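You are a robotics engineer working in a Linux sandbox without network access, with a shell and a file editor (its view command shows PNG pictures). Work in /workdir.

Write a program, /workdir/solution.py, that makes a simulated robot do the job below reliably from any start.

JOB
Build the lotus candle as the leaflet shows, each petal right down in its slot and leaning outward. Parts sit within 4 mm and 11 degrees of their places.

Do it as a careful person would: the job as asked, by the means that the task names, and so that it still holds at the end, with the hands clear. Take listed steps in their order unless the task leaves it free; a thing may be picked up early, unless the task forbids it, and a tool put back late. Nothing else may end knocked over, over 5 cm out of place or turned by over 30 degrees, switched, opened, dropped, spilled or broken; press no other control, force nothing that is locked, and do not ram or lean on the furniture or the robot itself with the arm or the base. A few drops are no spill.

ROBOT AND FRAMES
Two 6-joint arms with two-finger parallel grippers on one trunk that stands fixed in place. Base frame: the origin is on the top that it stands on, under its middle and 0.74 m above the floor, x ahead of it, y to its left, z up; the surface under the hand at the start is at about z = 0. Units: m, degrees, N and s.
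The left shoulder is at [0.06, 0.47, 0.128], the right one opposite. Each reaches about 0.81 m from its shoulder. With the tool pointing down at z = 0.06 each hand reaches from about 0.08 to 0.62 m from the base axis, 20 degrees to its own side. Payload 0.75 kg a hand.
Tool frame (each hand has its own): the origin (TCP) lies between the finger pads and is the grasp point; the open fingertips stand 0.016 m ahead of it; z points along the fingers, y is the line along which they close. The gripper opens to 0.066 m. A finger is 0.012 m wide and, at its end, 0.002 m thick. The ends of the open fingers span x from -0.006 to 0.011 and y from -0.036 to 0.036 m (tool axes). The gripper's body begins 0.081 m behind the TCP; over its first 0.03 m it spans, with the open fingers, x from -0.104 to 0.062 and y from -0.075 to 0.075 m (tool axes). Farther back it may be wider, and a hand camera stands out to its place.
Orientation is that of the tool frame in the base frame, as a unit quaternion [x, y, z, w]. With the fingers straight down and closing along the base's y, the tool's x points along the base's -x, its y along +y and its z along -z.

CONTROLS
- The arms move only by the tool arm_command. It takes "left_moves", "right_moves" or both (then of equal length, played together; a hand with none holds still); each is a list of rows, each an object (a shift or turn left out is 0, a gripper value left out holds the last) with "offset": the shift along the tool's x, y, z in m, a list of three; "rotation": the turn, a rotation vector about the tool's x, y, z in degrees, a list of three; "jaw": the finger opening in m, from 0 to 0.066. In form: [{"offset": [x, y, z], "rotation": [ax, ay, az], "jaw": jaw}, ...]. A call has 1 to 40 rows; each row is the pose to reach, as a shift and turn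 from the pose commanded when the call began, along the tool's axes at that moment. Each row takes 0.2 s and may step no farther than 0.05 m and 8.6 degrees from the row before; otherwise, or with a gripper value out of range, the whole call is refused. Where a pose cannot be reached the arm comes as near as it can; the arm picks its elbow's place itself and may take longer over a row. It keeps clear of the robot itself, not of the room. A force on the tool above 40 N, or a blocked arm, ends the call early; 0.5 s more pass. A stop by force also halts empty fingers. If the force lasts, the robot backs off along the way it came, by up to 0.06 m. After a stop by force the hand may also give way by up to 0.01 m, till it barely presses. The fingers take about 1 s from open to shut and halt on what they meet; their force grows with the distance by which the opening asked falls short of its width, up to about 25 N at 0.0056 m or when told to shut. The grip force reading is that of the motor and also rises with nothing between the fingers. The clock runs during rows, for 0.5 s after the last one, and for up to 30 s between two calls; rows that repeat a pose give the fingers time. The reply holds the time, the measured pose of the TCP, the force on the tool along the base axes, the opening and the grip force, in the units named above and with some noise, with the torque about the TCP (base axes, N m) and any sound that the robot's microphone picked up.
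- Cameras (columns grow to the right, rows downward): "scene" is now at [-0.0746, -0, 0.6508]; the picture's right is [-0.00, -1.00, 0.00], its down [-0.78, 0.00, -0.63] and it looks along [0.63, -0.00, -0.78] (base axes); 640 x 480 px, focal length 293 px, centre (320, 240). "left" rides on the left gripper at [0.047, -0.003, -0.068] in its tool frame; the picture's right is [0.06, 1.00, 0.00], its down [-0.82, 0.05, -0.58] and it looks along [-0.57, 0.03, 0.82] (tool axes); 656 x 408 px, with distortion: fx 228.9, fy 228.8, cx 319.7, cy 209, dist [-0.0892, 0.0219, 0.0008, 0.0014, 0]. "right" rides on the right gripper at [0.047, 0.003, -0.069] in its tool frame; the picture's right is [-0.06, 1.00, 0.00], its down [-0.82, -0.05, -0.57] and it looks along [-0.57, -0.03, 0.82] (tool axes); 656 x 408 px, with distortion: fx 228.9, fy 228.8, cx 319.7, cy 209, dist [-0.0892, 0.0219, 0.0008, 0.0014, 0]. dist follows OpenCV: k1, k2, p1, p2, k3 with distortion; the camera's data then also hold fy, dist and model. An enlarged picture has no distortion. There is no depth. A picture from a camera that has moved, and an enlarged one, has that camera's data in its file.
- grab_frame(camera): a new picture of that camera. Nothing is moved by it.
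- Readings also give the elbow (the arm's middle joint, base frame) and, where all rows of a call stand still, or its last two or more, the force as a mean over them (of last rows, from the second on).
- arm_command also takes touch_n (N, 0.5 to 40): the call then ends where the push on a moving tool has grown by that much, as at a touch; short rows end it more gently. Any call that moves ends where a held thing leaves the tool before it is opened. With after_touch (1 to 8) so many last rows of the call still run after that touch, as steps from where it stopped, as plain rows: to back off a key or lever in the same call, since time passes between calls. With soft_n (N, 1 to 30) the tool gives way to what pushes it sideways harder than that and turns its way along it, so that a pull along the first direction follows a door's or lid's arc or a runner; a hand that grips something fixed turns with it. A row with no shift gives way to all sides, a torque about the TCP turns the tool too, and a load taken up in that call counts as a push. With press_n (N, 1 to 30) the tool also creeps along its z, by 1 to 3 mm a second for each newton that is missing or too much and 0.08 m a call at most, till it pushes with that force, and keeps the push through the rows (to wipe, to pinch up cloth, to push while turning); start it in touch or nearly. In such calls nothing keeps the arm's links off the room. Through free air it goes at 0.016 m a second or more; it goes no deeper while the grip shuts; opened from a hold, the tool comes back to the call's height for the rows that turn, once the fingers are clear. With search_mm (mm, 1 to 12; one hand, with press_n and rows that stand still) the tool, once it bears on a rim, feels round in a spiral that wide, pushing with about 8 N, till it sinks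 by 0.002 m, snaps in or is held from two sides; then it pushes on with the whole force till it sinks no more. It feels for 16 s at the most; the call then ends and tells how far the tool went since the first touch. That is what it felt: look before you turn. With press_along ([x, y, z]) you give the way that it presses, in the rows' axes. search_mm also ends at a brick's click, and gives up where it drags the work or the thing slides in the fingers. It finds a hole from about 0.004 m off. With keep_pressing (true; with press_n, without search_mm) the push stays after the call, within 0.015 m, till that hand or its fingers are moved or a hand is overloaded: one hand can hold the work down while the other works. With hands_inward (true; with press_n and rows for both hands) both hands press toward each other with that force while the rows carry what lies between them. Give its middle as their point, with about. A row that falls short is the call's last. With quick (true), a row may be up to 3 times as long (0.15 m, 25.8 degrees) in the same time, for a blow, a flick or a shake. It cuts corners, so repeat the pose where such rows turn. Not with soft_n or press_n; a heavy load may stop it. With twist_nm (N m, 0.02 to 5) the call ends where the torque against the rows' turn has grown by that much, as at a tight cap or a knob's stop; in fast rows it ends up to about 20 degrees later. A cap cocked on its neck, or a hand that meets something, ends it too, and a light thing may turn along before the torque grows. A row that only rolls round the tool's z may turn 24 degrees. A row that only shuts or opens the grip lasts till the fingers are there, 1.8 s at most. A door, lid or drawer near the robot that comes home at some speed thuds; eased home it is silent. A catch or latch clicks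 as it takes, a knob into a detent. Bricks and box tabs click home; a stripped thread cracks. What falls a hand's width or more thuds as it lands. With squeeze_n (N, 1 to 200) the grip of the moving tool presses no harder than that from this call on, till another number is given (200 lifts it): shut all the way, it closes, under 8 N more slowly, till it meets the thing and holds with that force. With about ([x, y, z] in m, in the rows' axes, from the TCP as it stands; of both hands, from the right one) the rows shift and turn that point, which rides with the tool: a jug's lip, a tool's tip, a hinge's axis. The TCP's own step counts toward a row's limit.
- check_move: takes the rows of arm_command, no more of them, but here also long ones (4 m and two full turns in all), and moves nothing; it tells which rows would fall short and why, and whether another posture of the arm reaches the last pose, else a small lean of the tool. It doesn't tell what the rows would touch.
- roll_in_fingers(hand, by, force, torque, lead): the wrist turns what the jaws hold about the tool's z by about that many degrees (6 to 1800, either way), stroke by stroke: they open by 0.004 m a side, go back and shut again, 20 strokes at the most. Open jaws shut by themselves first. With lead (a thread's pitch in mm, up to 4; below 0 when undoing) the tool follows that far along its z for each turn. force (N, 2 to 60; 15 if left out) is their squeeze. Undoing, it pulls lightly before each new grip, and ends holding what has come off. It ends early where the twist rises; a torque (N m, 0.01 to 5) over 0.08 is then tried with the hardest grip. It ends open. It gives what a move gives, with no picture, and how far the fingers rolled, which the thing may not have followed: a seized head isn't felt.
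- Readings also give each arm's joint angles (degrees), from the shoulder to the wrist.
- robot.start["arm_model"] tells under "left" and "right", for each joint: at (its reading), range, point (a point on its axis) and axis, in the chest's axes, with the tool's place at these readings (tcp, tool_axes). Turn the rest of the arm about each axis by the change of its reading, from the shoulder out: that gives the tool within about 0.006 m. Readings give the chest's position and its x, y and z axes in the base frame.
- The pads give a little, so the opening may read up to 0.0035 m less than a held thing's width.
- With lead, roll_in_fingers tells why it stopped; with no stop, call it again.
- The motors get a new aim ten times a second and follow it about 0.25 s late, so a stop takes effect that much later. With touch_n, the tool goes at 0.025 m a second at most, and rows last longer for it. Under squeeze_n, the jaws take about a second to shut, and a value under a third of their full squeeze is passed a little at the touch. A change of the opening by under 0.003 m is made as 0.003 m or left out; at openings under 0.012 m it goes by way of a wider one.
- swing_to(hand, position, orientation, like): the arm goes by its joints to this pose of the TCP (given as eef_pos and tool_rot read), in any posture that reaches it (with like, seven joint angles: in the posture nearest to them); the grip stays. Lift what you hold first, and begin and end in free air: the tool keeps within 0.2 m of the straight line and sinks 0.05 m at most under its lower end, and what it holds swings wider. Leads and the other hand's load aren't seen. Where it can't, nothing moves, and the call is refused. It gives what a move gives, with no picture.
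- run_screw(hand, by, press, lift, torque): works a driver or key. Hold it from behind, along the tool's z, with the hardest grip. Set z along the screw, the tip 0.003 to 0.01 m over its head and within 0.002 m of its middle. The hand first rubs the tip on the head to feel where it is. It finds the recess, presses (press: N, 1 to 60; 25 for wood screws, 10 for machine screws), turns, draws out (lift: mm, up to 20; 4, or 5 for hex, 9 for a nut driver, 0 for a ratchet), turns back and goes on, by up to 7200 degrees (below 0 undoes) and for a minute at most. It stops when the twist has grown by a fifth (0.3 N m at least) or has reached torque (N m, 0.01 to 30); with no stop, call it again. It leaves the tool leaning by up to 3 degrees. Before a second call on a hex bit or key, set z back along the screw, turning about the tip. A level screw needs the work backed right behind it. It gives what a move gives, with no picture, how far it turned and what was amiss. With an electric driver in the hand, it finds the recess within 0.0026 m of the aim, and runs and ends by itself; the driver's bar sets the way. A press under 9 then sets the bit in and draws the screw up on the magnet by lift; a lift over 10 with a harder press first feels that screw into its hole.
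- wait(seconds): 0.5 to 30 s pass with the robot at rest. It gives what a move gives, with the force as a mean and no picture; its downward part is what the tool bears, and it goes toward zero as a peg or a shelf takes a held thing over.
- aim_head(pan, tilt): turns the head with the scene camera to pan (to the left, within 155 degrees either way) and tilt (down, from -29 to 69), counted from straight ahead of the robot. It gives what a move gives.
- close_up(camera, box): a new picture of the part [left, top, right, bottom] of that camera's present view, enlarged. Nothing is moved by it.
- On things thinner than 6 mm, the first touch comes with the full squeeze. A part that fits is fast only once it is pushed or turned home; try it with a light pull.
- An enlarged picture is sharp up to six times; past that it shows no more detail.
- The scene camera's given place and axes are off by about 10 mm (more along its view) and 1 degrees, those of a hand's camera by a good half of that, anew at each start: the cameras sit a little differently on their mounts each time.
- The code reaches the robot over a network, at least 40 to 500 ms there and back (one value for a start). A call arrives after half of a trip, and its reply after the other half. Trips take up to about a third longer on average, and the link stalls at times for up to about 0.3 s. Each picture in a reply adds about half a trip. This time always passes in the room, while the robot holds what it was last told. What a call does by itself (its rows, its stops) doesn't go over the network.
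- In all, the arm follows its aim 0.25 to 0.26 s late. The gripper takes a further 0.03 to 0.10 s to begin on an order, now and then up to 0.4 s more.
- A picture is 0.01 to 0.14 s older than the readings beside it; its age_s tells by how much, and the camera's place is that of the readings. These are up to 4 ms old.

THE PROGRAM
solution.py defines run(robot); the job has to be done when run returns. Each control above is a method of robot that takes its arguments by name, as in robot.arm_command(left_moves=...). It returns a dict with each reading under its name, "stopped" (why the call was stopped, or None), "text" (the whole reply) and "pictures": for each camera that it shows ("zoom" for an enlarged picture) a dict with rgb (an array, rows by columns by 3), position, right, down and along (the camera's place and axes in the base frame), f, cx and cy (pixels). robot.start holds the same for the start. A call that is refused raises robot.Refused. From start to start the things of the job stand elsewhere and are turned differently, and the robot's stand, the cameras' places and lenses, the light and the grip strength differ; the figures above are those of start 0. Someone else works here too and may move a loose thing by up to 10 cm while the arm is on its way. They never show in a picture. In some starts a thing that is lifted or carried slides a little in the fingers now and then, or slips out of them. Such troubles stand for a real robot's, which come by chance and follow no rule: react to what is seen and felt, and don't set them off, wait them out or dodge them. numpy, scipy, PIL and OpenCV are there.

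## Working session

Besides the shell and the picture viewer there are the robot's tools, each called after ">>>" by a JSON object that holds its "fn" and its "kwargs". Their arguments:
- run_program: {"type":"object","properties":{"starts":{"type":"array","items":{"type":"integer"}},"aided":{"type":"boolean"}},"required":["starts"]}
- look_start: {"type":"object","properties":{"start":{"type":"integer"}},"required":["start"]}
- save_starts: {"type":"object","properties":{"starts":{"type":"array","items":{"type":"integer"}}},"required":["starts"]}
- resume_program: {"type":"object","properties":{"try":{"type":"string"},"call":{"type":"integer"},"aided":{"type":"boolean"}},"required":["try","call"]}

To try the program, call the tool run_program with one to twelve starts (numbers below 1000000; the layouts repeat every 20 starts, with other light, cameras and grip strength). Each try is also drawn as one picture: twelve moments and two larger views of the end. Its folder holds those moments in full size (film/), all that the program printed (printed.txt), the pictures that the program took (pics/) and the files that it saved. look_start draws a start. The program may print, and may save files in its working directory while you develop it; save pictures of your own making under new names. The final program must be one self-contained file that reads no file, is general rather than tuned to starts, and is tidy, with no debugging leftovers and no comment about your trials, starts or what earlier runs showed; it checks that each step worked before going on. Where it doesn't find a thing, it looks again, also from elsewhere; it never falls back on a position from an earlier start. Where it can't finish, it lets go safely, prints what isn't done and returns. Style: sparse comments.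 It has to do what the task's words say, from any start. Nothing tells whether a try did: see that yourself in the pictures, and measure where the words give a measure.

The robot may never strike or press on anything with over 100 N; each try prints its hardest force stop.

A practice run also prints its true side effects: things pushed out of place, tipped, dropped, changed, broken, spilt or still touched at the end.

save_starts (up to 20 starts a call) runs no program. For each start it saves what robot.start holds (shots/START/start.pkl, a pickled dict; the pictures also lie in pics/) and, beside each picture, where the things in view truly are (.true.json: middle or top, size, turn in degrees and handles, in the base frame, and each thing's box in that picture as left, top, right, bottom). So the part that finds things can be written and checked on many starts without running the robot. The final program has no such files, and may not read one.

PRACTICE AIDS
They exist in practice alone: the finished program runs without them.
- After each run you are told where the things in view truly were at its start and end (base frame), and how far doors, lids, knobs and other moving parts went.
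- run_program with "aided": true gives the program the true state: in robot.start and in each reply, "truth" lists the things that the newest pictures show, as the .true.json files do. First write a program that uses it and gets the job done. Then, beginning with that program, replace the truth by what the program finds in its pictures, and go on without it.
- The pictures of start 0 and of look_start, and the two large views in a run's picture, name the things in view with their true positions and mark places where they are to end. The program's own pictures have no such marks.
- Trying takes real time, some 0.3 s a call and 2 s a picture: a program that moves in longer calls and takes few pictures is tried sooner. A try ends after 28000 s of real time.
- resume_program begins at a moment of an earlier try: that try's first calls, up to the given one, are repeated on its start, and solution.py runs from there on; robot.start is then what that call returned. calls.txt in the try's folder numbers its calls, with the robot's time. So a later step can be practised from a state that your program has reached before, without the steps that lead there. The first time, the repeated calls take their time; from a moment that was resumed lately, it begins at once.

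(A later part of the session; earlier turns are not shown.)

```bash
cd /workdir && cat src/geo.py && cat src/shape.py
```

```text
import itertools
import math
from contextlib import ExitStack, contextmanager
from functools import partial

import cv2
import numpy as np
from scipy.optimize import linear_sum_assignment
from scipy.spatial.transform import Rotation

MM = 1e-3
DEG = math.pi / 180
NEVER = math.inf


# ---------------------------------------------------------------- geometry

def shift(x=0.0, y=0.0, z=0.0):
    T = np.eye(4)
    T[:3, 3] = x, y, z
    return T


def turn(axis, angle):
    c, s = math.cos(angle), math.sin(angle)
    i, j = (axis + 1) % 3, (axis + 2) % 3
    T = np.eye(4)
    T[i, i], T[i, j], T[j, i], T[j, j] = c, -s, s, c
    return T


def rx(angle):
    return turn(0, angle)


def ry(angle):
    return turn(1, angle)


def rz(angle):
    return turn(2, angle)


def inv(T):
    out = np.eye(4)
    out[:3, :3] = T[:3, :3].T
    out[:3, 3] = -T[:3, :3].T @ T[:3, 3]
    return out


def to_pose(v):
    T = np.eye(4)
    T[:3, :3] = cv2.Rodrigues(np.array(v[3:6], float))[0]
    T[:3, 3] = v[:3]
    return T


def to_vector(T):
    return np.r_[T[:3, 3], Rotation.from_matrix(T[:3, :3]).as_rotvec()]


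def apply(T, points):
    return np.asarray(points) @ T[:3, :3].T + T[:3, 3]


def moved(T, offset):
    return shift(*offset) @ T


def unit(v):
    return v / np.maximum(np.linalg.norm(v, axis=-1, keepdims=True), 1e-12)


def norm(v):
    return float(np.linalg.norm(v))


def wrap(angle):
    return (angle + math.pi) % (2 * math.pi) - math.pi


def heading(T):
    return math.atan2(T[1, 0] - T[0, 1], T[0, 0] + T[1, 1])


def on_floor(x, y, angle):
    return shift(x, y) @ rz(angle)


def levelled(T):
    return on_floor(T[0, 3], T[1, 3], heading(T))


def tilt(T):
    return math.acos(min(1.0, max(-1.0, T[2, 2])))


def gap(A, B):
    v = to_vector(inv(A) @ B)
    return norm(v[:3]), norm(v[3:])


def blend(A, B, share):
    return A @ to_pose(to_vector(inv(A) @ B) * share)


# ---------------------------------------------------------------- shapes

# Sections from the foot of the tab to the tip, in mm. Rows: outward, up, half width, half thickness, belly.
SECTIONS = {
    "blue": [[0, 0, 0, 1.2, 2.9, 6.0, 9.3, 12.7, 16.2, 19.9, 23.6, 27.3, 30.9, 34.5, 37.7, 40.4],
             [0, 0.8, 13.5, 18.4, 21.5, 24.9, 28.0, 31.0, 33.9, 36.6, 39.3, 41.9, 44.7, 47.5, 50.9, 54.7],
             [7.3, 8, 8, 11.3, 13.9, 16.7, 18.8, 20.3, 20.5, 20.4, 18.9, 17.1, 14.4, 10.4, 5.6, 0.7],
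             [1.8, 2.5, 2.5, 1.85, 1.55, 1.5, 1.45, 1.45, 1.4, 1.35, 1.3, 1.3, 1.25, 1.2, 1.2, 1.15],
             [0, 0, 0, 0.3, 1.3, 2.0, 2.6, 3.1, 3.3, 3.3, 2.9, 2.4, 1.7, 0.9, 0.3, 0]],
    "pink": [[0, 0, 0, 0.2, 0.8, 2.5, 4.3, 6.4, 8.6, 11.1, 13.6, 16.1, 18.6, 21.1, 23.1, 24.8],
             [0, 0.8, 13.6, 16.8, 19.8, 23.9, 27.9, 31.8, 35.6, 39.2, 42.9, 46.5, 50.2, 53.7, 57.7, 61.8],
             [7.3, 8, 8, 9.6, 11.5, 14.2, 16.6, 18.0, 18.5, 18.5, 17.3, 15.6, 13.2, 9.6, 5.1, 0.7],
             [1.8, 2.5, 2.5, 1.9, 1.65, 1.6, 1.55, 1.55, 1.5, 1.5, 1.45, 1.45, 1.4, 1.35, 1.35, 1.3],
             [0, 0, 0, 0.2, 1.0, 1.6, 2.2, 2.7, 2.8, 2.8, 2.5, 2.0, 1.4, 0.8, 0.2, 0]],
    "white": [[0, 0, 0, 0, 0.1, 0.7, 1.3, 2.1, 3.0, 4.0, 5.1, 6.2, 7.4, 8.6, 9.4, 10.2],
              [0, 0.8, 13.6, 16.8, 19.7, 23.5, 27.4, 31.1, 34.9, 38.7, 42.4, 46.1, 49.7, 53.4, 57.2, 61.0],
              [7.3, 8, 8, 8.6, 9.9, 12.2, 14.0, 15.3, 15.55, 15.5, 14.5, 13.1, 11.1, 7.9, 4.3, 0.7],
              [1.8, 2.5, 2.5, 2.0, 1.8, 1.75, 1.7, 1.65, 1.6, 1.55, 1.5, 1.45, 1.4, 1.35, 1.3, 1.2],
              [0, 0, 0, 0.2, 0.8, 1.3, 1.8, 2.2, 2.25, 2.25, 2.0, 1.6, 1.2, 0.6, 0.2, 0]],
}
RACK_HALF, RACK_TOP, RACK_FLOOR = 105 * MM, 20 * MM, 8 * MM
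PINCH = 6 * MM


class Shape:
    """A body swept through convex sections, matched to pictures by its silhouette."""

    def __init__(self, kind, corners, spacing, joints=None):
        self.kind = kind
        C = self.corners = corners
        self.pieces = [slice(a, b + 1) for a, b in zip(joints, joints[1:])] if joints else [slice(None)]
        after = np.roll(C, -1, 1)
        faces = unit(np.cross(after[1:] - C[:-1], C[1:] - after[:-1]))
        lids = unit(np.cross(C[[0, -1]], after[[0, -1]]).sum(1, keepdims=True)) * np.ones((C.shape[1], 1))
        caps = np.vstack([-lids[:1], faces, lids[1:]])
        starts = np.vstack([C[:-1], C]).reshape(-1, 3)
        ends = np.vstack([C[1:], after]).reshape(-1, 3)
        normals = np.stack([np.vstack([np.roll(faces, 1, 1), caps[:-1]]), np.vstack([faces, caps[1:]])], 2)
        counts = np.maximum(np.round(np.linalg.norm(ends - starts, axis=1) / spacing), 1).astype(int)
        owner = np.repeat(np.arange(len(counts)), counts)
        share = np.concatenate([(np.arange(n) + 0.5) / n for n in counts])
        self.points = starts[owner] + (ends - starts)[owner] * share[:, None]
        self.tangents = unit(ends - starts)[owner]
        self.normals = normals.reshape(-1, 2, 3)[owner]
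        self.lowest = -1.0

    @contextmanager
    def above(self, height):
        """Leaves out what lies below that height, as hidden in a slot."""
        self.lowest = height
        try:
            yield
        finally:
            self.lowest = -1.0

    def draw(self, pixels, shape):
        image = np.zeros(shape, np.uint8)
        at = np.round(pixels.clip(-4000, 4000) * 16).astype(np.int32)
        for piece in self.pieces:
            cv2.fillConvexPoly(image, cv2.convexHull(at[piece].reshape(-1, 2)), 1, shift=4)
        return image

    def mask(self, view, pose):
        return self.draw(view.project(self.corners, pose), view.covered.shape)

    def rim(self, view, pose):
        """Indices, pixels and normals of the points on the silhouette."""
        sight = self.points - apply(inv(pose), view.pose[:3, 3])
        facing = np.einsum("ijk,ik->ij", self.normals, sight)
        index = np.flatnonzero((facing[:, 0] * facing[:, 1] < 0) & (self.points[:, 2] > self.lowest))
        at, normals = view.across(pose, self.points[index], self.tangents[index], self.normals[index].sum(1))
        corners = view.project(self.corners, pose)
        zoom = 200 / max(np.ptp(corners, axis=(0, 1)).max(), 1)
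        origin = corners.min((0, 1)) - 5 / zoom
        probe = np.round((at - origin) * zoom + 2 * normals).astype(int).clip(0, 211)
        keep = self.draw((corners - origin) * zoom, (212, 212))[probe[:, 1], probe[:, 0]] == 0
        keep &= view.shows(at + 3 * normals) & view.shows(at - 3 * normals)
        keep &= ~view.hides(at - 2 * normals, view.depth(apply(pose, self.points[index])) + 3 * MM)
        return index[keep], at[keep], normals[keep]

    def outline(self, view, pose):
        return *self.rim(view, pose)[1:], view.share(self.kind)

    def match(self, view, pose, reach, fine):
        index, at, normals = self.rim(view, pose)
        steps = search_steps(reach)
        half = max(1.0, steps[1] - steps[0])
        share = view.share(self.kind)
        drop = view.profile(share, at, normals, steps - half - 1) - view.profile(share, at, normals, steps + half + 1)
        inner, outer = (view.profile(view.rgb, at, normals, steps + side * 0.7 * half) for side in (-1, 1))
        contrast = np.linalg.norm(outer - inner, axis=-1)
        if fine:
            offsets, high = best_step(contrast * (drop > 0.3), steps)
            weights = np.clip(high / 12 - 0.3, 0, 1)
        else:
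            offsets, high = best_step(np.maximum(drop, 0) * contrast / (contrast + 10), steps)
            weights = np.clip(high * 2 - 0.2, 0, 1)
        return Edges(view, self.points[index], at, normals, offsets, weights)


class Body(Shape):
    """A shape that is picked up.

    A grip site is a frame whose y the fingers close along, the half width there and its depth in the fingers.
    The stages are the pitches that it may lie at; each takes one more change of grip than the one before.
    """

    def __init__(self, kind, corners, spacing, joints, sites):
        super().__init__(kind, corners, spacing, joints)
        self.sites = sites
        self.middle = sites[0][0][:3, 3]
        self.cloud, self.skin = surface(corners, 4 * MM), surface(corners, 1.2 * MM)
        self.prop_gap = None

    def resting(self, turned, level=0.0):
        """The pose, turned like that, with the middle over the origin and the lowest point on the level."""
        pose = turned @ shift(*-self.middle)
        return moved(pose, [0, 0, level - apply(pose, self.corners)[..., 2].min()])

    def ways_down(self):
        """Poses in which it may be let go, each with its cost and the stage that it comes to lie at."""
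        return [(0.0, self.resting(ry(pitch)), stage) for stage, pitch in enumerate(self.stages)]


class Petal(Body):
    """Its frame stands at the foot of the tab: z up the tab, x the way that the blade leans."""

    turns = [np.eye(4)]
    depth = 12.7 * MM
    lean = 3.5 * DEG

    def __init__(self, kind):
        x, z, wide, thick, belly = np.array(SECTIONS[kind], float) * MM
        spine = np.c_[x, 0 * x, z]
        along = unit(np.diff(spine, axis=0))
        along = unit(np.vstack([along[:1], along]) + np.vstack([along, along[-1:]]))
        back, slope = along[:, ::-1] * [1, 0, -1], np.arctan2(along[:, 0], along[:, 2])
        depths = np.outer(thick, [-1, 1, 1, 1, 1, -1]) + np.outer(belly, [0, 0, 1, 1, 0, 0])
        sides = np.outer(wide, [-1, -1, -0.4, 0.4, 1, 1])
        corners = spine[:, None] + back[:, None] * depths[..., None] + sides[..., None] * [0, 1, 0]
        sites = [(shift(*(spine[8] + spine[9]) / 2), wide[8], 6 * MM), (shift(z=5 * MM), wide[1], 9 * MM)]
        rims = [shift(*spine[i]) @ ry(slope[i]) @ shift(0.6 * MM, side * (wide[i] - 5 * MM)) @ rz(side * 8 * DEG)
                for i in (6, 9, 12) for side in (1, -1)]
        pinches = rims + [shift(z=6 * MM), shift(*spine[13]) @ ry(slope[13])]
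        sites += [(frame @ rz(90 * DEG), PINCH / 2, 11 * MM) for frame in pinches]
        super().__init__(kind, corners, 2 * MM, [0, 2, 3, 4, 5, 12, 15], sites)
        heel, weight = corners[1, 1], spine[7] + back[7] * MM
        self.flat = self.stages = [rise(corners[-1, 1] - heel), rise(along[7]) - math.pi]
        self.toppling = rise(weight) - 75 * DEG, rise(spine[-1] - weight) + 80 * DEG
        if self.flat[0] > 75 * DEG:
            prop = (corners[13, 2] - heel) * [1, 0, 1]
            self.stages = [rise(prop) - math.asin(RACK_TOP / norm(prop))] + self.flat
            self.prop_gap = apply(self.resting(ry(self.stages[0])), corners[13, 2])[0]
        blade = shift(*self.middle) @ ry(slope[8])
        self.flips = [blade @ turn(axis, math.pi) @ inv(blade) for axis in range(3)]

    def ways_down(self):
        face_up, (low, high) = self.flat[0], self.toppling
        tipped = [(lean, ry(face_up + lean * DEG)) for lean in (-15, 15, -30, 30, 50, 65, 80) if low < face_up + lean * DEG < high]
        rolled = [(1.5 * roll, rx(roll * DEG) @ ry(face_up)) for roll in (-40, 40, -58, 58)]
        return super().ways_down() + [(abs(off) / 25, self.resting(turned), self.stages.index(face_up))
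                                      for off, turned in tipped + rolled]


class Candle(Body):
    turns = [rz(angle * DEG) for angle in range(0, 360, 15)]
    depth = 13.2 * MM
    lean = 0.0
    height = 70.7 * MM
    flat = stages = [0.0, 90 * DEG]
    flips = []

    def __init__(self):
        rings = [(13.4, 0), (15.5, 2.1), (15.5, 68.6), (13.4, 70.7)]
        corners = np.array([circle(32) * radius + [0, 0, z] for radius, z in rings]) * MM
        super().__init__("wax", corners, 3 * MM, None, [(shift(z=58 * MM), 15.5 * MM, 5 * MM)])


def rise(vector):
    return math.atan2(vector[2], vector[0])


def surface(corners, spacing):
    """Points all over a swept body, about that far apart."""
    def steps(a, b):
        count = int(np.linalg.norm(b - a, axis=-1).max() / spacing) + 1
        return [a + (b - a) * i / count for i in range(count)]

    lids = [np.broadcast_to(section.mean(0), section.shape) for section in corners[[0, -1]]]
    sections = [lids[0], *corners, lids[1]]
    rings = [ring for a, b in zip(sections, sections[1:]) for ring in steps(a, b)]
    points = np.array([p for ring in rings for a, b in zip(ring, np.roll(ring, -1, 0)) for p in steps(a, b)])
    return points[np.unique(np.round(points / (0.5 * spacing)), axis=0, return_index=True)[1]]


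def stack(sections):
    """Corners from rectangles (mm), each given as z, x from, x to, y from, y to."""
    return np.array([[[a, c, z], [b, c, z], [b, d, z], [a, d, z]] for z, a, b, c, d in sections]) * MM


SHAPES = {"blue": Petal("blue"), "pink": Petal("pink"), "white": Petal("white"), "wax": Candle()}
RACK = Shape("wood", stack(np.array([(z, *[-RACK_HALF, RACK_HALF] * 2) for z in (0, RACK_TOP)]) / MM), 6 * MM)
LEAFLET = Shape("paper", stack([(0, 0, 4, -211, 211), (262, 151, 155, -211, 211)]), 10 * MM)
```

```bash
cd /workdir && cat src/plan.py src/room.py
```

```text
# ---------------------------------------------------------------- planning

DOWN = ry(math.pi)
STANDOFF, HOVER = 40 * MM, 30 * MM
WIDE, NARROW, FORK = 13 * MM, 6 * MM, 13 * MM
BEST_PITCH = -10
DETOUR, AIMLESS, STAGE = 4.0, 12.0, 16.0
DOUBT = 30 * MM


class Grip:
    """The tool's pose in a part's frame, with the two points that the pads touch."""

    def __init__(self, pose, contacts, cost, slack=WIDE):
        self.pose, self.contacts, self.cost = pose, contacts, cost
        self.width = norm(contacts[0] - contacts[1])
        self.opening = self.width + slack

    def at(self, pose, slack=WIDE):
        return Grip(pose, self.contacts, self.cost, slack)

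    @property
    def pitch(self):
        return math.atan2(-self.pose[0, 2], -self.pose[2, 2])

    @property
    def sees_foot(self):
        """Whether the camera looks at the part's inner side, as it must for seating."""
        return self.width > 20 * MM and self.pose[0, 0] < 0 and -56 * DEG < self.pitch < 16 * DEG

    def spare(self):
        """How far the contacts lie inside the pads' edges."""
        x, _, z = apply(inv(self.pose), self.contacts).T
        return float(np.minimum(FINGERTIP - z, pad_half_width(z) - np.abs(x - PAD_MIDDLE)).min())


def pad_half_width(z):
    return 6 * MM + 0.27 * (FINGERTIP - z)


def skews_of(shape):
    """Turns of the closing line: about the tab, across it, in the blade's plane and out of it."""
    skews = [np.zeros(3)]
    if shape.kind in RINGS:
        lying = ry(shape.flat[0])
        for axis, angles in [([0, 0, 1], (10, 20)), ([1, 0, 0], (11, 22)), (lying[2, :3], (8, 16, 23)), (lying[0, :3], (16,))]:
            skews += [np.array(axis) * side * angle * DEG for angle in angles for side in (1, -1)]
    return skews


def grips_of(shape):
    grips = []
    for rank, (site, half, depth) in enumerate(shape.sites):
        contacts = apply(site, np.outer([1, -1], [0, half, 0]))
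        pitches, skews = (range(-180, 180, 10), skews_of(shape)) if rank < 2 else (range(-180, 180, 20), [np.zeros(3)])
        for pitch, skew, flip in itertools.product(pitches, skews, (0, math.pi)):
            pose = site @ to_pose(np.r_[0, 0, 0, skew]) @ ry(pitch * DEG) @ DOWN @ rz(flip) @ shift(-PAD_MIDDLE, 0, -depth)
            grip = Grip(pose, contacts, (norm(skew) / (14 * DEG)) ** 2 + min(rank ** 2, 4))
            x, y, z = apply(inv(grip.pose), shape.cloud).T
            between = (z < FINGERTIP) & (np.abs(x - PAD_MIDDLE) < pad_half_width(z))
            if np.abs(y[between]).max() < half + 1.2 * MM and z.min() > -60 * MM and grip.spare() > 2 * MM:
                grips.append(grip)
    return sorted(grips, key=lambda grip: grip.cost)


GRIPS = {kind: grips_of(shape) for kind, shape in SHAPES.items()}
SEATING_GRIPS = {kind: [grip for grip in grips if grip.sees_foot] for kind, grips in GRIPS.items()}
WAYS_DOWN = {kind: shape.ways_down() for kind, shape in SHAPES.items()}


def releases(kind, grip):
    """Those of the ways down that leave room for a hand with this grip, cheapest first."""
    found = []
    tips = np.vstack([finger_points(opening) for opening in (grip.width, grip.opening)])
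    for cost, pose, stage in WAYS_DOWN[kind]:
        tool = pose @ grip.pose
        if tool[2, 2] < -0.4:
            drop = max(0.5 * MM, MM - apply(tool, tips)[:, 2].min(), 7 * MM - apply(tool, HAND_POINTS)[:, 2].min())
            found += [(cost + stage * STAGE + drop / (5 * MM), moved(pose, [0, 0, drop]), stage)] * int(drop < 9 * MM)
    return sorted(found, key=lambda way: way[0])


def leans(angles):
    """Upright, and tipped by each of these angles (degrees) to eight sides."""
    return [np.eye(4)] + [rz(i * 45 * DEG) @ rx(angle * DEG) @ rz(-i * 45 * DEG) for angle in angles for i in range(8)]


def arm_points(arm, q):
    """Points along the underside of the forearm."""
    frames = arm.kin.frames(q)
    line = np.linspace(frames[2][:3, 3], frames[4][:3, 3], 12)
    return (line[:, None] + circle(6) * 30 * MM - [0, 0, 30 * MM]).reshape(-1, 3)


def folds_onto_itself(arm, q):
    if q[4] < 90 * DEG:
        return False
    frames = arm.kin.frames(q)
    x, y, z = apply(inv(frames[4] @ ry(-q[4])) @ frames[-1], HAND_POINTS[HAND_POINTS[:, 2] > -0.145]).T
    return bool(np.any((x < 0) & (np.hypot(y, z) < 40 * MM)))


def leeway(arm, q, opening=JAW_OPEN):
    """The hand's room toward the foot of its own arm; with less than DOUBT the robot may hold it back."""
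    points = apply(arm.kin.forward(q - arm.offset), np.vstack([HAND_POINTS, finger_points(opening)]))
    return np.linalg.norm(points - arm.kin.shoulder + [0, 0, 0.1], axis=1).min() - 97 * MM


class Hop:
    """One arm takes a part from the pose source by that grip, for a slot or for the table."""

    def __init__(self, cost, arm, part, source, grip, slot=None):
        self.cost, self.arm, self.part, self.source, self.grip, self.slot = cost, arm, part, source, grip, slot
        self.goal = slot
        self.tries = 0

    @property
    def grips(self):
        """Whether the shut fingers have anything between them."""
        return self.arm.opening > 0.12 * self.grip.width


Laying = namedtuple("Laying", "cost pose rested")


class Planner:
    """Chooses grips and places in the room as it is now. A lenient one keeps smaller margins."""

    def __init__(self, room, arms, lenient=False):
        self.room, self.arms = room, arms
        self.margin = (1.2 if lenient else 4) * DEG
        self.body_gap = (0 if lenient else 4) * MM
        self.grow = (0 if lenient else 2) * MM
        self.least_spare = (-0.6 if lenient else 1.5) * MM
        self.floor = room.floor(self.grow)
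        self.known = {}

    def remember(self, key, compute):
            self.known[key] = compute()

    def maps(self, without):
        """The heights without that part: as they are, and with room to spare."""
        def compute():
            heights = self.room.heights(without, self.grow)
            return heights, heights.grown(4 * MM)

        return self.remember(("maps", without), compute)

    def strain(self, arm, tool, grip, rise, without):
        """The cost of having the hand there and of leaving along its axis or straight up."""
        q = arm.solve(tool, self.margin)
        if q is None or folds_onto_itself(arm, q):
            return NEVER
        exits = [tool @ shift(z=-STANDOFF), moved(tool, [0, 0, rise])]
        postures = [q] + [arm.kin.inverse(T, q) for T in exits]
        if not all(arm.allows(p, self.margin) for p in postures):
            return NEVER
        room = min(leeway(arm, p, grip.opening) for p in postures[:2])
        if room < 4 * MM or any(far < 7 * MM and turned < 14 * DEG for far, turned in (gap(tool, T) for T in self.room.vain)):
            return NEVER
        poses = [tool, tool @ shift(z=-STANDOFF / 2), exits[0]]
        tips = np.vstack([finger_points(grip.opening), finger_points(grip.width)])
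        fingers = np.vstack([apply(T, tips) for T in poses])
        body = np.vstack([apply(T, HAND_POINTS) for T in poses] + [arm_points(arm, q)]) - [0, 0, self.body_gap + MM]
        tight, roomy = self.maps(without)
        if tight.clearance(fingers) < 0 or tight.clearance(body) < 0:
            return NEVER
        crowded = 0.7 * (roomy.clearance(fingers) < 0) + 0.7 * (roomy.clearance(body - [0, 0, 4 * MM]) < 0)
        stretched = max(0.0, 1 - (min(p[2] for p in postures) - 25 * DEG) / (25 * DEG))
        cramped = 4 * max(0.0, 1 - room / DOUBT) + 0.5 * max(0.0, 1 - arm.kin.margin(q - arm.offset) / (15 * DEG))
        return crowded + stretched + cramped

    def rise_needed(self, tool, grip, without):
        """How far the tool must rise for its fingertips to clear what the part lies on."""
        tips = np.vstack([both_sides(FINGER[0], opening) for opening in (grip.width, grip.opening)]).reshape(-1, 3)
        return max(0.0, 0.7 * MM - self.maps(without)[0].clearance(apply(tool, tips)))

    def pick(self, arm, part, grip, without):
        def compute():
            best = None
            for slack, turned in itertools.product((WIDE, NARROW), part.shape.turns):
                source = part.pose @ turned
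                tool = source @ grip.pose
                if tool[2, 2] > -0.45 or (best and slack == NARROW):
                    continue
                tool = moved(tool, [0, 0, self.rise_needed(tool, grip.at(tool, slack), without)])
                fitted = grip.at(inv(source) @ tool, slack)
                spare = fitted.spare()
                if spare > self.least_spare:
                    cost = grip.cost * (1 if part.sunk else 1.5) + max(0.0, 1 - spare / (4 * MM), 3 - spare / (0.6 * MM))
                    cost += self.strain(arm, tool, fitted, 25 * MM, without) + 1.5 * (slack == NARROW)
                    if cost < (best.cost if best else NEVER):
                        best = Hop(cost, arm, part, source, fitted)
            return best

        return self.remember(("pick", arm, part, grip), compute)

    def seating(self, arm, grip, slot, without=None):
        """The cost of seating a part held like that, and the best of its seats."""
        def compute():
            shape, seat = SHAPES[slot[0]], self.room.seat(slot)
            options = [(self.strain(arm, seat @ turned @ grip.pose, grip, HOVER + shape.depth, without), turned)
                       for turned in shape.turns]
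            cost, turned = min(options, key=lambda option: option[0])
            return cost + ((grip.pitch / DEG - BEST_PITCH) / 32) ** 2, turned

        return self.remember(("seat", arm, grip, slot), compute) if grip.sees_foot else (NEVER, None)

    def direct(self, part, slot, without):
        """The best hop that takes the part straight to the slot, or None."""
        best, gone = None, without if without and self.room.over_base(without.middle, 0.07) else None
        for grip, arm in itertools.product(SEATING_GRIPS[slot[0]], self.arms):
            limit = best.cost if best else NEVER
            if grip.cost < limit and grip.cost + self.seating(arm, grip, slot, gone)[0] < limit:
                hop = self.pick(arm, part, grip, without)
                cost = hop.cost + self.seating(arm, grip, slot, gone)[0] if hop else NEVER
                if cost < limit:
                    best = Hop(cost, arm, part, hop.source, hop.grip, slot)
        return best

    def openness(self, without):
        """How far each spot of the table is from whatever stands on it."""
        bare = (self.maps(without)[0].grid == 0).astype(np.uint8)
        return Heights(cv2.distanceTransform(bare, cv2.DIST_L2, 3) * MM)

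    def from_shoulders(self, points):
        return np.min([np.linalg.norm((points - shoulder)[..., :2], axis=-1) for shoulder in self.room.shoulders], 0)

    def free_spots(self, without):
        def compute():
            grid = np.array(list(itertools.product(np.arange(0.08, 0.5, 0.01), np.arange(-0.5, 0.5, 0.01), [0])))
            free = self.openness(without).at(grid) * (self.from_shoulders(grid) > 0.24)
            order = np.argsort(0.25 * np.abs(grid[:, 1]) - np.minimum(free, 0.09))
            spots = []
            for point in grid[order][free[order] > 48 * MM]:
                if len(spots) < 12 and all(norm(point - other) > 55 * MM for other in spots):
                    spots.append(point)
            return spots

        return self.remember(("spots", without), compute)

    def lyings(self, shape, stage, without):
        """Free places, each with such a part as it would lie there: on the table, or propped on a rack's edge."""
        def compute():
            pose = shape.resting(ry(shape.stages[stage]))
            if stage == 0 and shape.prop_gap:
                edges = [levelled(rack) @ rz(angle * DEG) @ shift(-RACK_HALF - shape.prop_gap, y)
                         for rack in self.room.racks for angle in range(0, 360, 90) for y in np.linspace(-0.08, 0.08, 9)]
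                places = [place for place in edges if on_table(place[:3, 3], 0.07)
                          and self.maps(without)[1].clearance(apply(place @ pose, shape.cloud)) > -7.5 * MM]
            else:
                places = [shift(*spot) @ rz(yaw * DEG) for spot in self.free_spots(without) for yaw in range(0, 360, 30)]
            return [(place, Part(shape, place @ pose)) for place in places]

        return self.remember(("lyings", shape, stage, without), compute)

    def onward(self, lying, stage, slots, without):
        """The cost of the next hop from there: to one of the slots, or to an earlier stage."""
        kind = lying.shape.kind
        if stage:
            grips = self.remember(("turning", kind, stage), lambda: [
                grip for grip in GRIPS[kind] if grip.cost in (0, 1) and any(way[2] < stage for way in releases(kind, grip))])
            hops = [self.pick(arm, lying, grip, without) for grip in grips for arm in self.arms]
        else:
            hops = [self.direct(lying, slot, without) for slot in slots]
        return min([hop.cost for hop in hops if hop] + [AIMLESS + 5 * abs(lying.pose[1, 3])])

    def rests(self, part, stage, slots):
        """The lyings, each with the cost of going on from there; best first."""
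        def compute():
            found = [(self.onward(lying, stage, slots, part), place, lying.pose)
                     for place, lying in self.lyings(part.shape, stage, part)]
            return sorted(found, key=lambda option: option[0])

        return self.remember(("rests", part, stage, tuple(slots)), compute)

    def laying(self, arm, part, grip, slots, limit=NEVER):
        """The best way, cheaper than the limit, to lay the held part down and go on from there; or None."""
        best = None
        for cost, pose, stage in releases(part.shape.kind, grip)[:4]:
            for onward, place, rested in self.rests(part, stage, slots) if cost < limit else []:
                if cost + onward >= limit:
                    break
                total = cost + onward + self.strain(arm, place @ pose @ grip.pose, grip, STANDOFF, part)
                if total < limit:
                    best, limit = Laying(total, place @ pose, rested), total
        return best

    def detour(self, part, slots):
        """The best hop that lays the part where it can be taken anew, at the worst just as it hangs; or None."""
        picks = filter(None, (self.pick(arm, part, grip, part) for grip in GRIPS[part.shape.kind] for arm in self.arms))
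        options = [(hop.cost + min([way[0] for way in releases(part.shape.kind, hop.grip)] + [4 * STAGE]), hop) for hop in picks]
        best = None
        for _, hop in sorted(options, key=lambda option: option[0])[:24]:
            limit = best.cost if best else NEVER
            laying = self.laying(hop.arm, part, hop.grip, slots, limit - hop.cost)
            cost = hop.cost + (laying.cost if laying else 4 * STAGE)
            if cost < limit:
                best = Hop(cost, hop.arm, part, hop.source, hop.grip)
        return best

    def slides(self, part):
        """The best level shift in each direction that the part is free to slide in; most open end first."""
        heights, openness = self.maps(part)[0], self.openness(part)
        points = apply(part.pose, part.shape.cloud)
        snagged = np.sum(points[:, 2] + 2 * MM < heights.at(points))
        found = []
        for way in circle(24):
            ends = []
            for far in np.arange(0.005, 0.16, 0.005):
                end = part.middle + way * far
                if np.sum(points[:, 2] + 2 * MM < heights.at(points + way * far)) > snagged + 3 or not on_table(end, 0.06):
                    break
                reach = self.from_shoulders(end)
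                gain = min(openness.at(end), 0.05) + min(reach, 0.22) - max(reach - 0.45, 0) - 0.1 * far
                if far > 0.02:
                    ends.append((gain, way * far))
            found += sorted(ends, key=lambda option: -option[0])[:1]
        return [offset for _, offset in sorted(found, key=lambda option: -option[0])]

    def push(self, part):
        """An arm, the tool pose with its fingertips behind the part, and the shift that pushes the part clear."""
        points = apply(part.pose, part.shape.cloud) - part.middle * [1, 1, 0]
        fork = Grip(np.eye(4), np.zeros((2, 3)), 0.0, FORK)
        tips = both_sides(FINGER[0], FORK).reshape(-1, 3)
        arms = [arm for arm in self.arms if norm(part.middle - arm.kin.shoulder) < 0.68]
        slides = self.slides(part)
        tried = part.failures % max(len(slides), 1)
        for offset in slides[tried:] + slides[:tried]:
            way = unit(offset)
            lane = points[np.abs(np.cross(points, way)[:, 2]) < FORK]
            options = []
            for arm, lean, yaw in itertools.product(arms, leans((20, 40)), range(0, 360, 30)):
                tool = lean @ rz(yaw * DEG) @ DOWN @ shift(-PAD_MIDDLE, 0, -FINGERTIP)
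                back = (lane @ way).min() - (apply(tool, tips) @ way).max() - 7 * MM
                tool = moved(tool, part.middle * [1, 1, 0] + way * back)
                tool = moved(tool, [0, 0, 2 * MM - self.floor.clearance(apply(tool, tips))])
                if apply(tool, tips)[:, 2].min() < lane[:, 2].max() - 1.5 * MM:
                    cost = self.strain(arm, tool, fork, STANDOFF, None) + tilt(lean) + abs(tool[:3, 1] @ way)
                    if cost < NEVER:
                        options.append((cost, arm, tool))
            best = None
            for cost, arm, tool in sorted(options, key=lambda option: option[0])[:16]:
                steps = np.arange(0.01, norm(offset) + 0.012, 0.01)
                free = list(itertools.takewhile(
                    lambda far: self.strain(arm, moved(tool, way * far), fork, STANDOFF, part) < NEVER, steps))
                if len(free) > 2 and (best is None or free[-1] > norm(best[2]) + 0.025):
                    best = arm, tool, way * free[-1]
            if best:
                return best
        return None

    def next_hop(self, parts, slots, later):
        """Shares the parts out among these slots and the later ones, and returns the easiest hop for these."""
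        if not parts:
            return None
        if parts[0].shape.kind != slots[0][0]:
            return self.detour(parts[0], self.room.free_slots(parts[0].shape.kind)[:1])
        hops = [[self.direct(part, slot, part) for slot in slots + later] for part in parts]
        costs = np.array([[hop.cost if hop else NEVER for hop in row] for row in hops])
        for j in np.flatnonzero(costs.max(0) > DETOUR):
            samples = self.lyings(parts[0].shape, 0, None)[:48]
            relayed = min([self.onward(lying, 0, [(slots + later)[j]], None) for _, lying in samples], default=AIMLESS)
            costs[:, j] = np.minimum(costs[:, j], DETOUR + relayed)
        costs += [[part.failures] for part in parts]
        costs[:, len(slots):] = 0.8 * costs[:, len(slots):] + 10
        for _, i, j in sorted((costs[i, j], i, j) for i, j in zip(*linear_sum_assignment(costs)) if j < len(slots)):
            hop = hops[i][j]
            if hop is None or hop.cost > DETOUR:
                other = self.detour(parts[i], [slots[j]])
                hop = other if other and (hop is None or other.cost + DETOUR / 2 < hop.cost) else hop
            if hop:
                hop.goal = slots[j]
                return hop
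        direct = [hop for row in hops for hop in row[:len(slots)] if hop]
        others = direct or filter(None, (self.detour(part, slots) for part in parts))
        return min(others, key=lambda hop: hop.cost, default=None)


# ---------------------------------------------------------------- the hand and what it must clear

FINGER = stack([(16, -4, 8, 0, 2), (0, -8.5, 12.5, 0.8, 8), (-38, -26, 23, 3, 25), (-50, -31, 31, 3, 29),
                (-70, -27, 27, 3, 33)])
FINGER_POINTS = surface(FINGER, 5.5 * MM)
HAND_POINTS = np.vstack([surface(stack([(low, *plan), (high, *plan)]), 10 * MM) for low, high, *plan in [
    (-104, -68, -41, 35, -81, 81), (-100, -65, 35, 67, -16, 16), (-140, -92, -112, -41, -30, 30),
    (-240, -104, -38, 38, -38, 38)]])
PAD_MIDDLE, FINGERTIP = 2 * MM, 16 * MM


def both_sides(points, opening):
    points = points + [0, opening / 2, 0]
    return np.stack([points, points * [1, -1, 1]])


def finger_points(opening):
    return both_sides(FINGER_POINTS, opening).reshape(-1, 3)


class Part:
    """A petal or the candle. It stands in a rack or in a slot of the base, or else it is loose."""

    def __init__(self, shape, pose, racked=False):
        self.shape, self.pose, self.racked = shape, pose, racked
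        self.slot = None
        self.examined = False
        self.failures = 0

    @property
    def middle(self):
        return apply(self.pose, self.shape.middle)

    @property
    def sunk(self):
        return self.racked or self.slot is not None


class Heights:
    """The top of whatever stands at each millimetre of the table."""

    corner = np.array([-0.3, -0.85])
    size = np.array([1200, 1700])

    def __init__(self, grid=None):
        self.grid = np.zeros(self.size[::-1], np.float32) if grid is None else grid

    def cells(self, points):
        return ((points[..., :2] - self.corner) / MM + 0.5).astype(np.int32).clip(0, self.size - 1)

    def at(self, points):
        cells = self.cells(np.asarray(points))
        return self.grid[cells[..., 1], cells[..., 0]]

    def clearance(self, points):
        return (points[..., 2] - self.at(points)).min(-1)

    def grown(self, margin):
        size = 2 * int(margin / MM) + 1
        grid = cv2.dilate(self.grid, np.ones((size, size), np.uint8))
        return Heights(grid + np.float32(margin) * (grid > 0))

    def window(self, cells, rim):
        low, high = np.maximum(cells.min(0) - rim, 0), cells.max(0) + rim + 1
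        return self.grid[low[1]:high[1], low[0]:high[0]], cells - low

    def add_prism(self, outline, top):
        window, cells = self.window(self.cells(outline), 0)
        np.maximum(window, cv2.fillConvexPoly(np.zeros_like(window), cells, top), out=window)

    def add_points(self, points, grow):
        window, cells = self.window(self.cells(points), grow)
        layer = np.zeros_like(window)
        np.maximum.at(layer, (cells[:, 1], cells[:, 0]), points[:, 2] + grow * MM)
        np.maximum(window, cv2.dilate(layer, disc(grow)), out=window)


class Room:
    def __init__(self, shoulders):
        self.shoulders = shoulders
        self.base = self.leaflet = None
        self.racks, self.parts = [], []
        self.vain = []  # tool poses from which a grip has failed
        self.clutter = 62 * MM

    @property
    def seated(self):
        return {part.slot: part for part in self.parts if part.slot}

    def seat(self, slot, base=None):
        """Where the foot of a part belongs."""
        return (self.base if base is None else base) @ slot_pose(*slot) @ shift(z=-SHAPES[slot[0]].depth)

    @staticmethod
    def sits(pose, seat, height):
        """Whether a part stands upright in that seat, at most that far above it."""
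        miss = inv(seat) @ pose
        return norm(miss[:2, 3]) < 3 * MM and -4 * MM < miss[2, 3] < height and tilt(miss) < 9 * DEG

    def over_base(self, point, beyond=0.0):
        return norm((point - self.base[:3, 3])[:2]) < TIERS[0][0] + beyond

    def strays(self, without=None):
        """The parts that lie loose on the base, topmost first."""
        loose = [part for part in self.parts if not part.sunk and part is not without and self.over_base(part.middle)]
        return sorted(loose, key=lambda part: -part.middle[2])

    def free_slots(self, kind):
        return [(kind, i) for i in range(RINGS[kind][0] if kind in RINGS else 1) if (kind, i) not in self.seated]

    def slot_of(self, part):
        for slot in self.free_slots(part.shape.kind):
            facing = slot[0] == "wax" or gap(self.seat(slot), part.pose)[1] < 10 * DEG
            if facing and self.sits(part.pose, self.seat(slot), 2 * MM):
                return slot
        return None

    @staticmethod
    def settled(part, pose):
        """The pose, brought down or up onto the table or a rack where it nearly lies on one."""
        if part.sunk:
            return pose
        lowest = apply(pose, part.shape.corners)[..., 2].min()
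        level = min((0.0, RACK_TOP), key=lambda z: abs(z - lowest))
        return moved(pose, [0, 0, level - lowest]) if abs(level - lowest) < 3.5 * MM else pose

    def behind_leaflet(self, points):
        """How far the points lie behind the plane of the leaning leaflet."""
        if self.leaflet is None:
            return np.full(np.shape(points)[:-1], -NEVER)
        return apply(inv(self.leaflet), points) @ unit(np.cross([0, 1, 0], LEAFLET.corners[1, 0] - LEAFLET.corners[0, 0]))

    def out_from_under(self, points):
        """The sideways shift that frees these points from under the leaflet."""
        behind = points[self.behind_leaflet(points) > 4 * MM]
        if not len(behind):
            return np.zeros(3)
        x, y, _ = apply(inv(self.leaflet), behind).T
        back, half, _ = LEAFLET.corners[1, 2]
        far = half + 10 * MM - np.abs(y).min() if x.min() < back + 0.02 else 0.0
        return self.leaflet[:3, 1] * np.sign(y.mean()) * max(far, 0.0)

    def move_base(self, base):
        for part in self.seated.values():
            part.pose = base @ inv(self.base) @ part.pose
        self.base = base

    def floor(self, grow=2 * MM):
        """Heights of what a part may lie on, widened by grow."""
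        heights = Heights()
        for radius, top in TIERS:
            heights.add_prism(apply(self.base, circle(48) * (radius + grow)), top)
        for rack in self.racks:
            heights.add_prism(apply(rack, RACK.corners[0] + np.sign(RACK.corners[0]) * grow), RACK_TOP)
        for radius, top in [(55 * MM, 0.12), (34 * MM, 1.0)]:
            heights.add_prism(circle(24) * (radius + grow), top)
        for shoulder in self.shoulders:
            heights.add_prism(apply(rz(22.5 * DEG), circle(8) * (112 * MM + grow)) + shoulder, 14 * MM)
            heights.add_prism(stack([(0, -260, 0, -70, 70)])[0] + shoulder, 0.08)
            for radius, top in [(70 * MM, 0.09), (48 * MM, 0.2)]:
                heights.add_prism(circle(24) * (radius + grow) + shoulder, top)
        return heights

    def fixtures(self, grow=2 * MM):
        """Heights of the floor and the leaflet; until the table has been surveyed, clutter may stand all over it."""
        heights = Heights(np.maximum(self.floor(grow).grid, self.clutter, dtype=np.float32))
        back, half, top = LEAFLET.corners[1, 2]
        for share in np.linspace(0.01, 1, 60) if self.leaflet is not None else []:
            plan = np.array([[share * back - 10 * MM - 2 * grow, half + 2 * grow, 0], [back + 0.02, half + 2 * grow, 0]])
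            heights.add_prism(apply(self.leaflet, np.vstack([plan, plan[::-1] * [1, -1, 1]])), share * top + grow)
        return heights

    def heights(self, without=None, grow=2 * MM):
        heights = self.fixtures(grow)
        for part in self.parts:
            if part is not without:
                doubt = 0 if part.slot or part.examined else 2
                heights.add_points(apply(part.pose, part.shape.skin), max(round(grow / MM), 1) + doubt)
                if part.shape.kind == "wax":
                    heights.add_points(apply(part.pose, [[0, 0, part.shape.height + 10 * MM]]), 5)
        return heights
```

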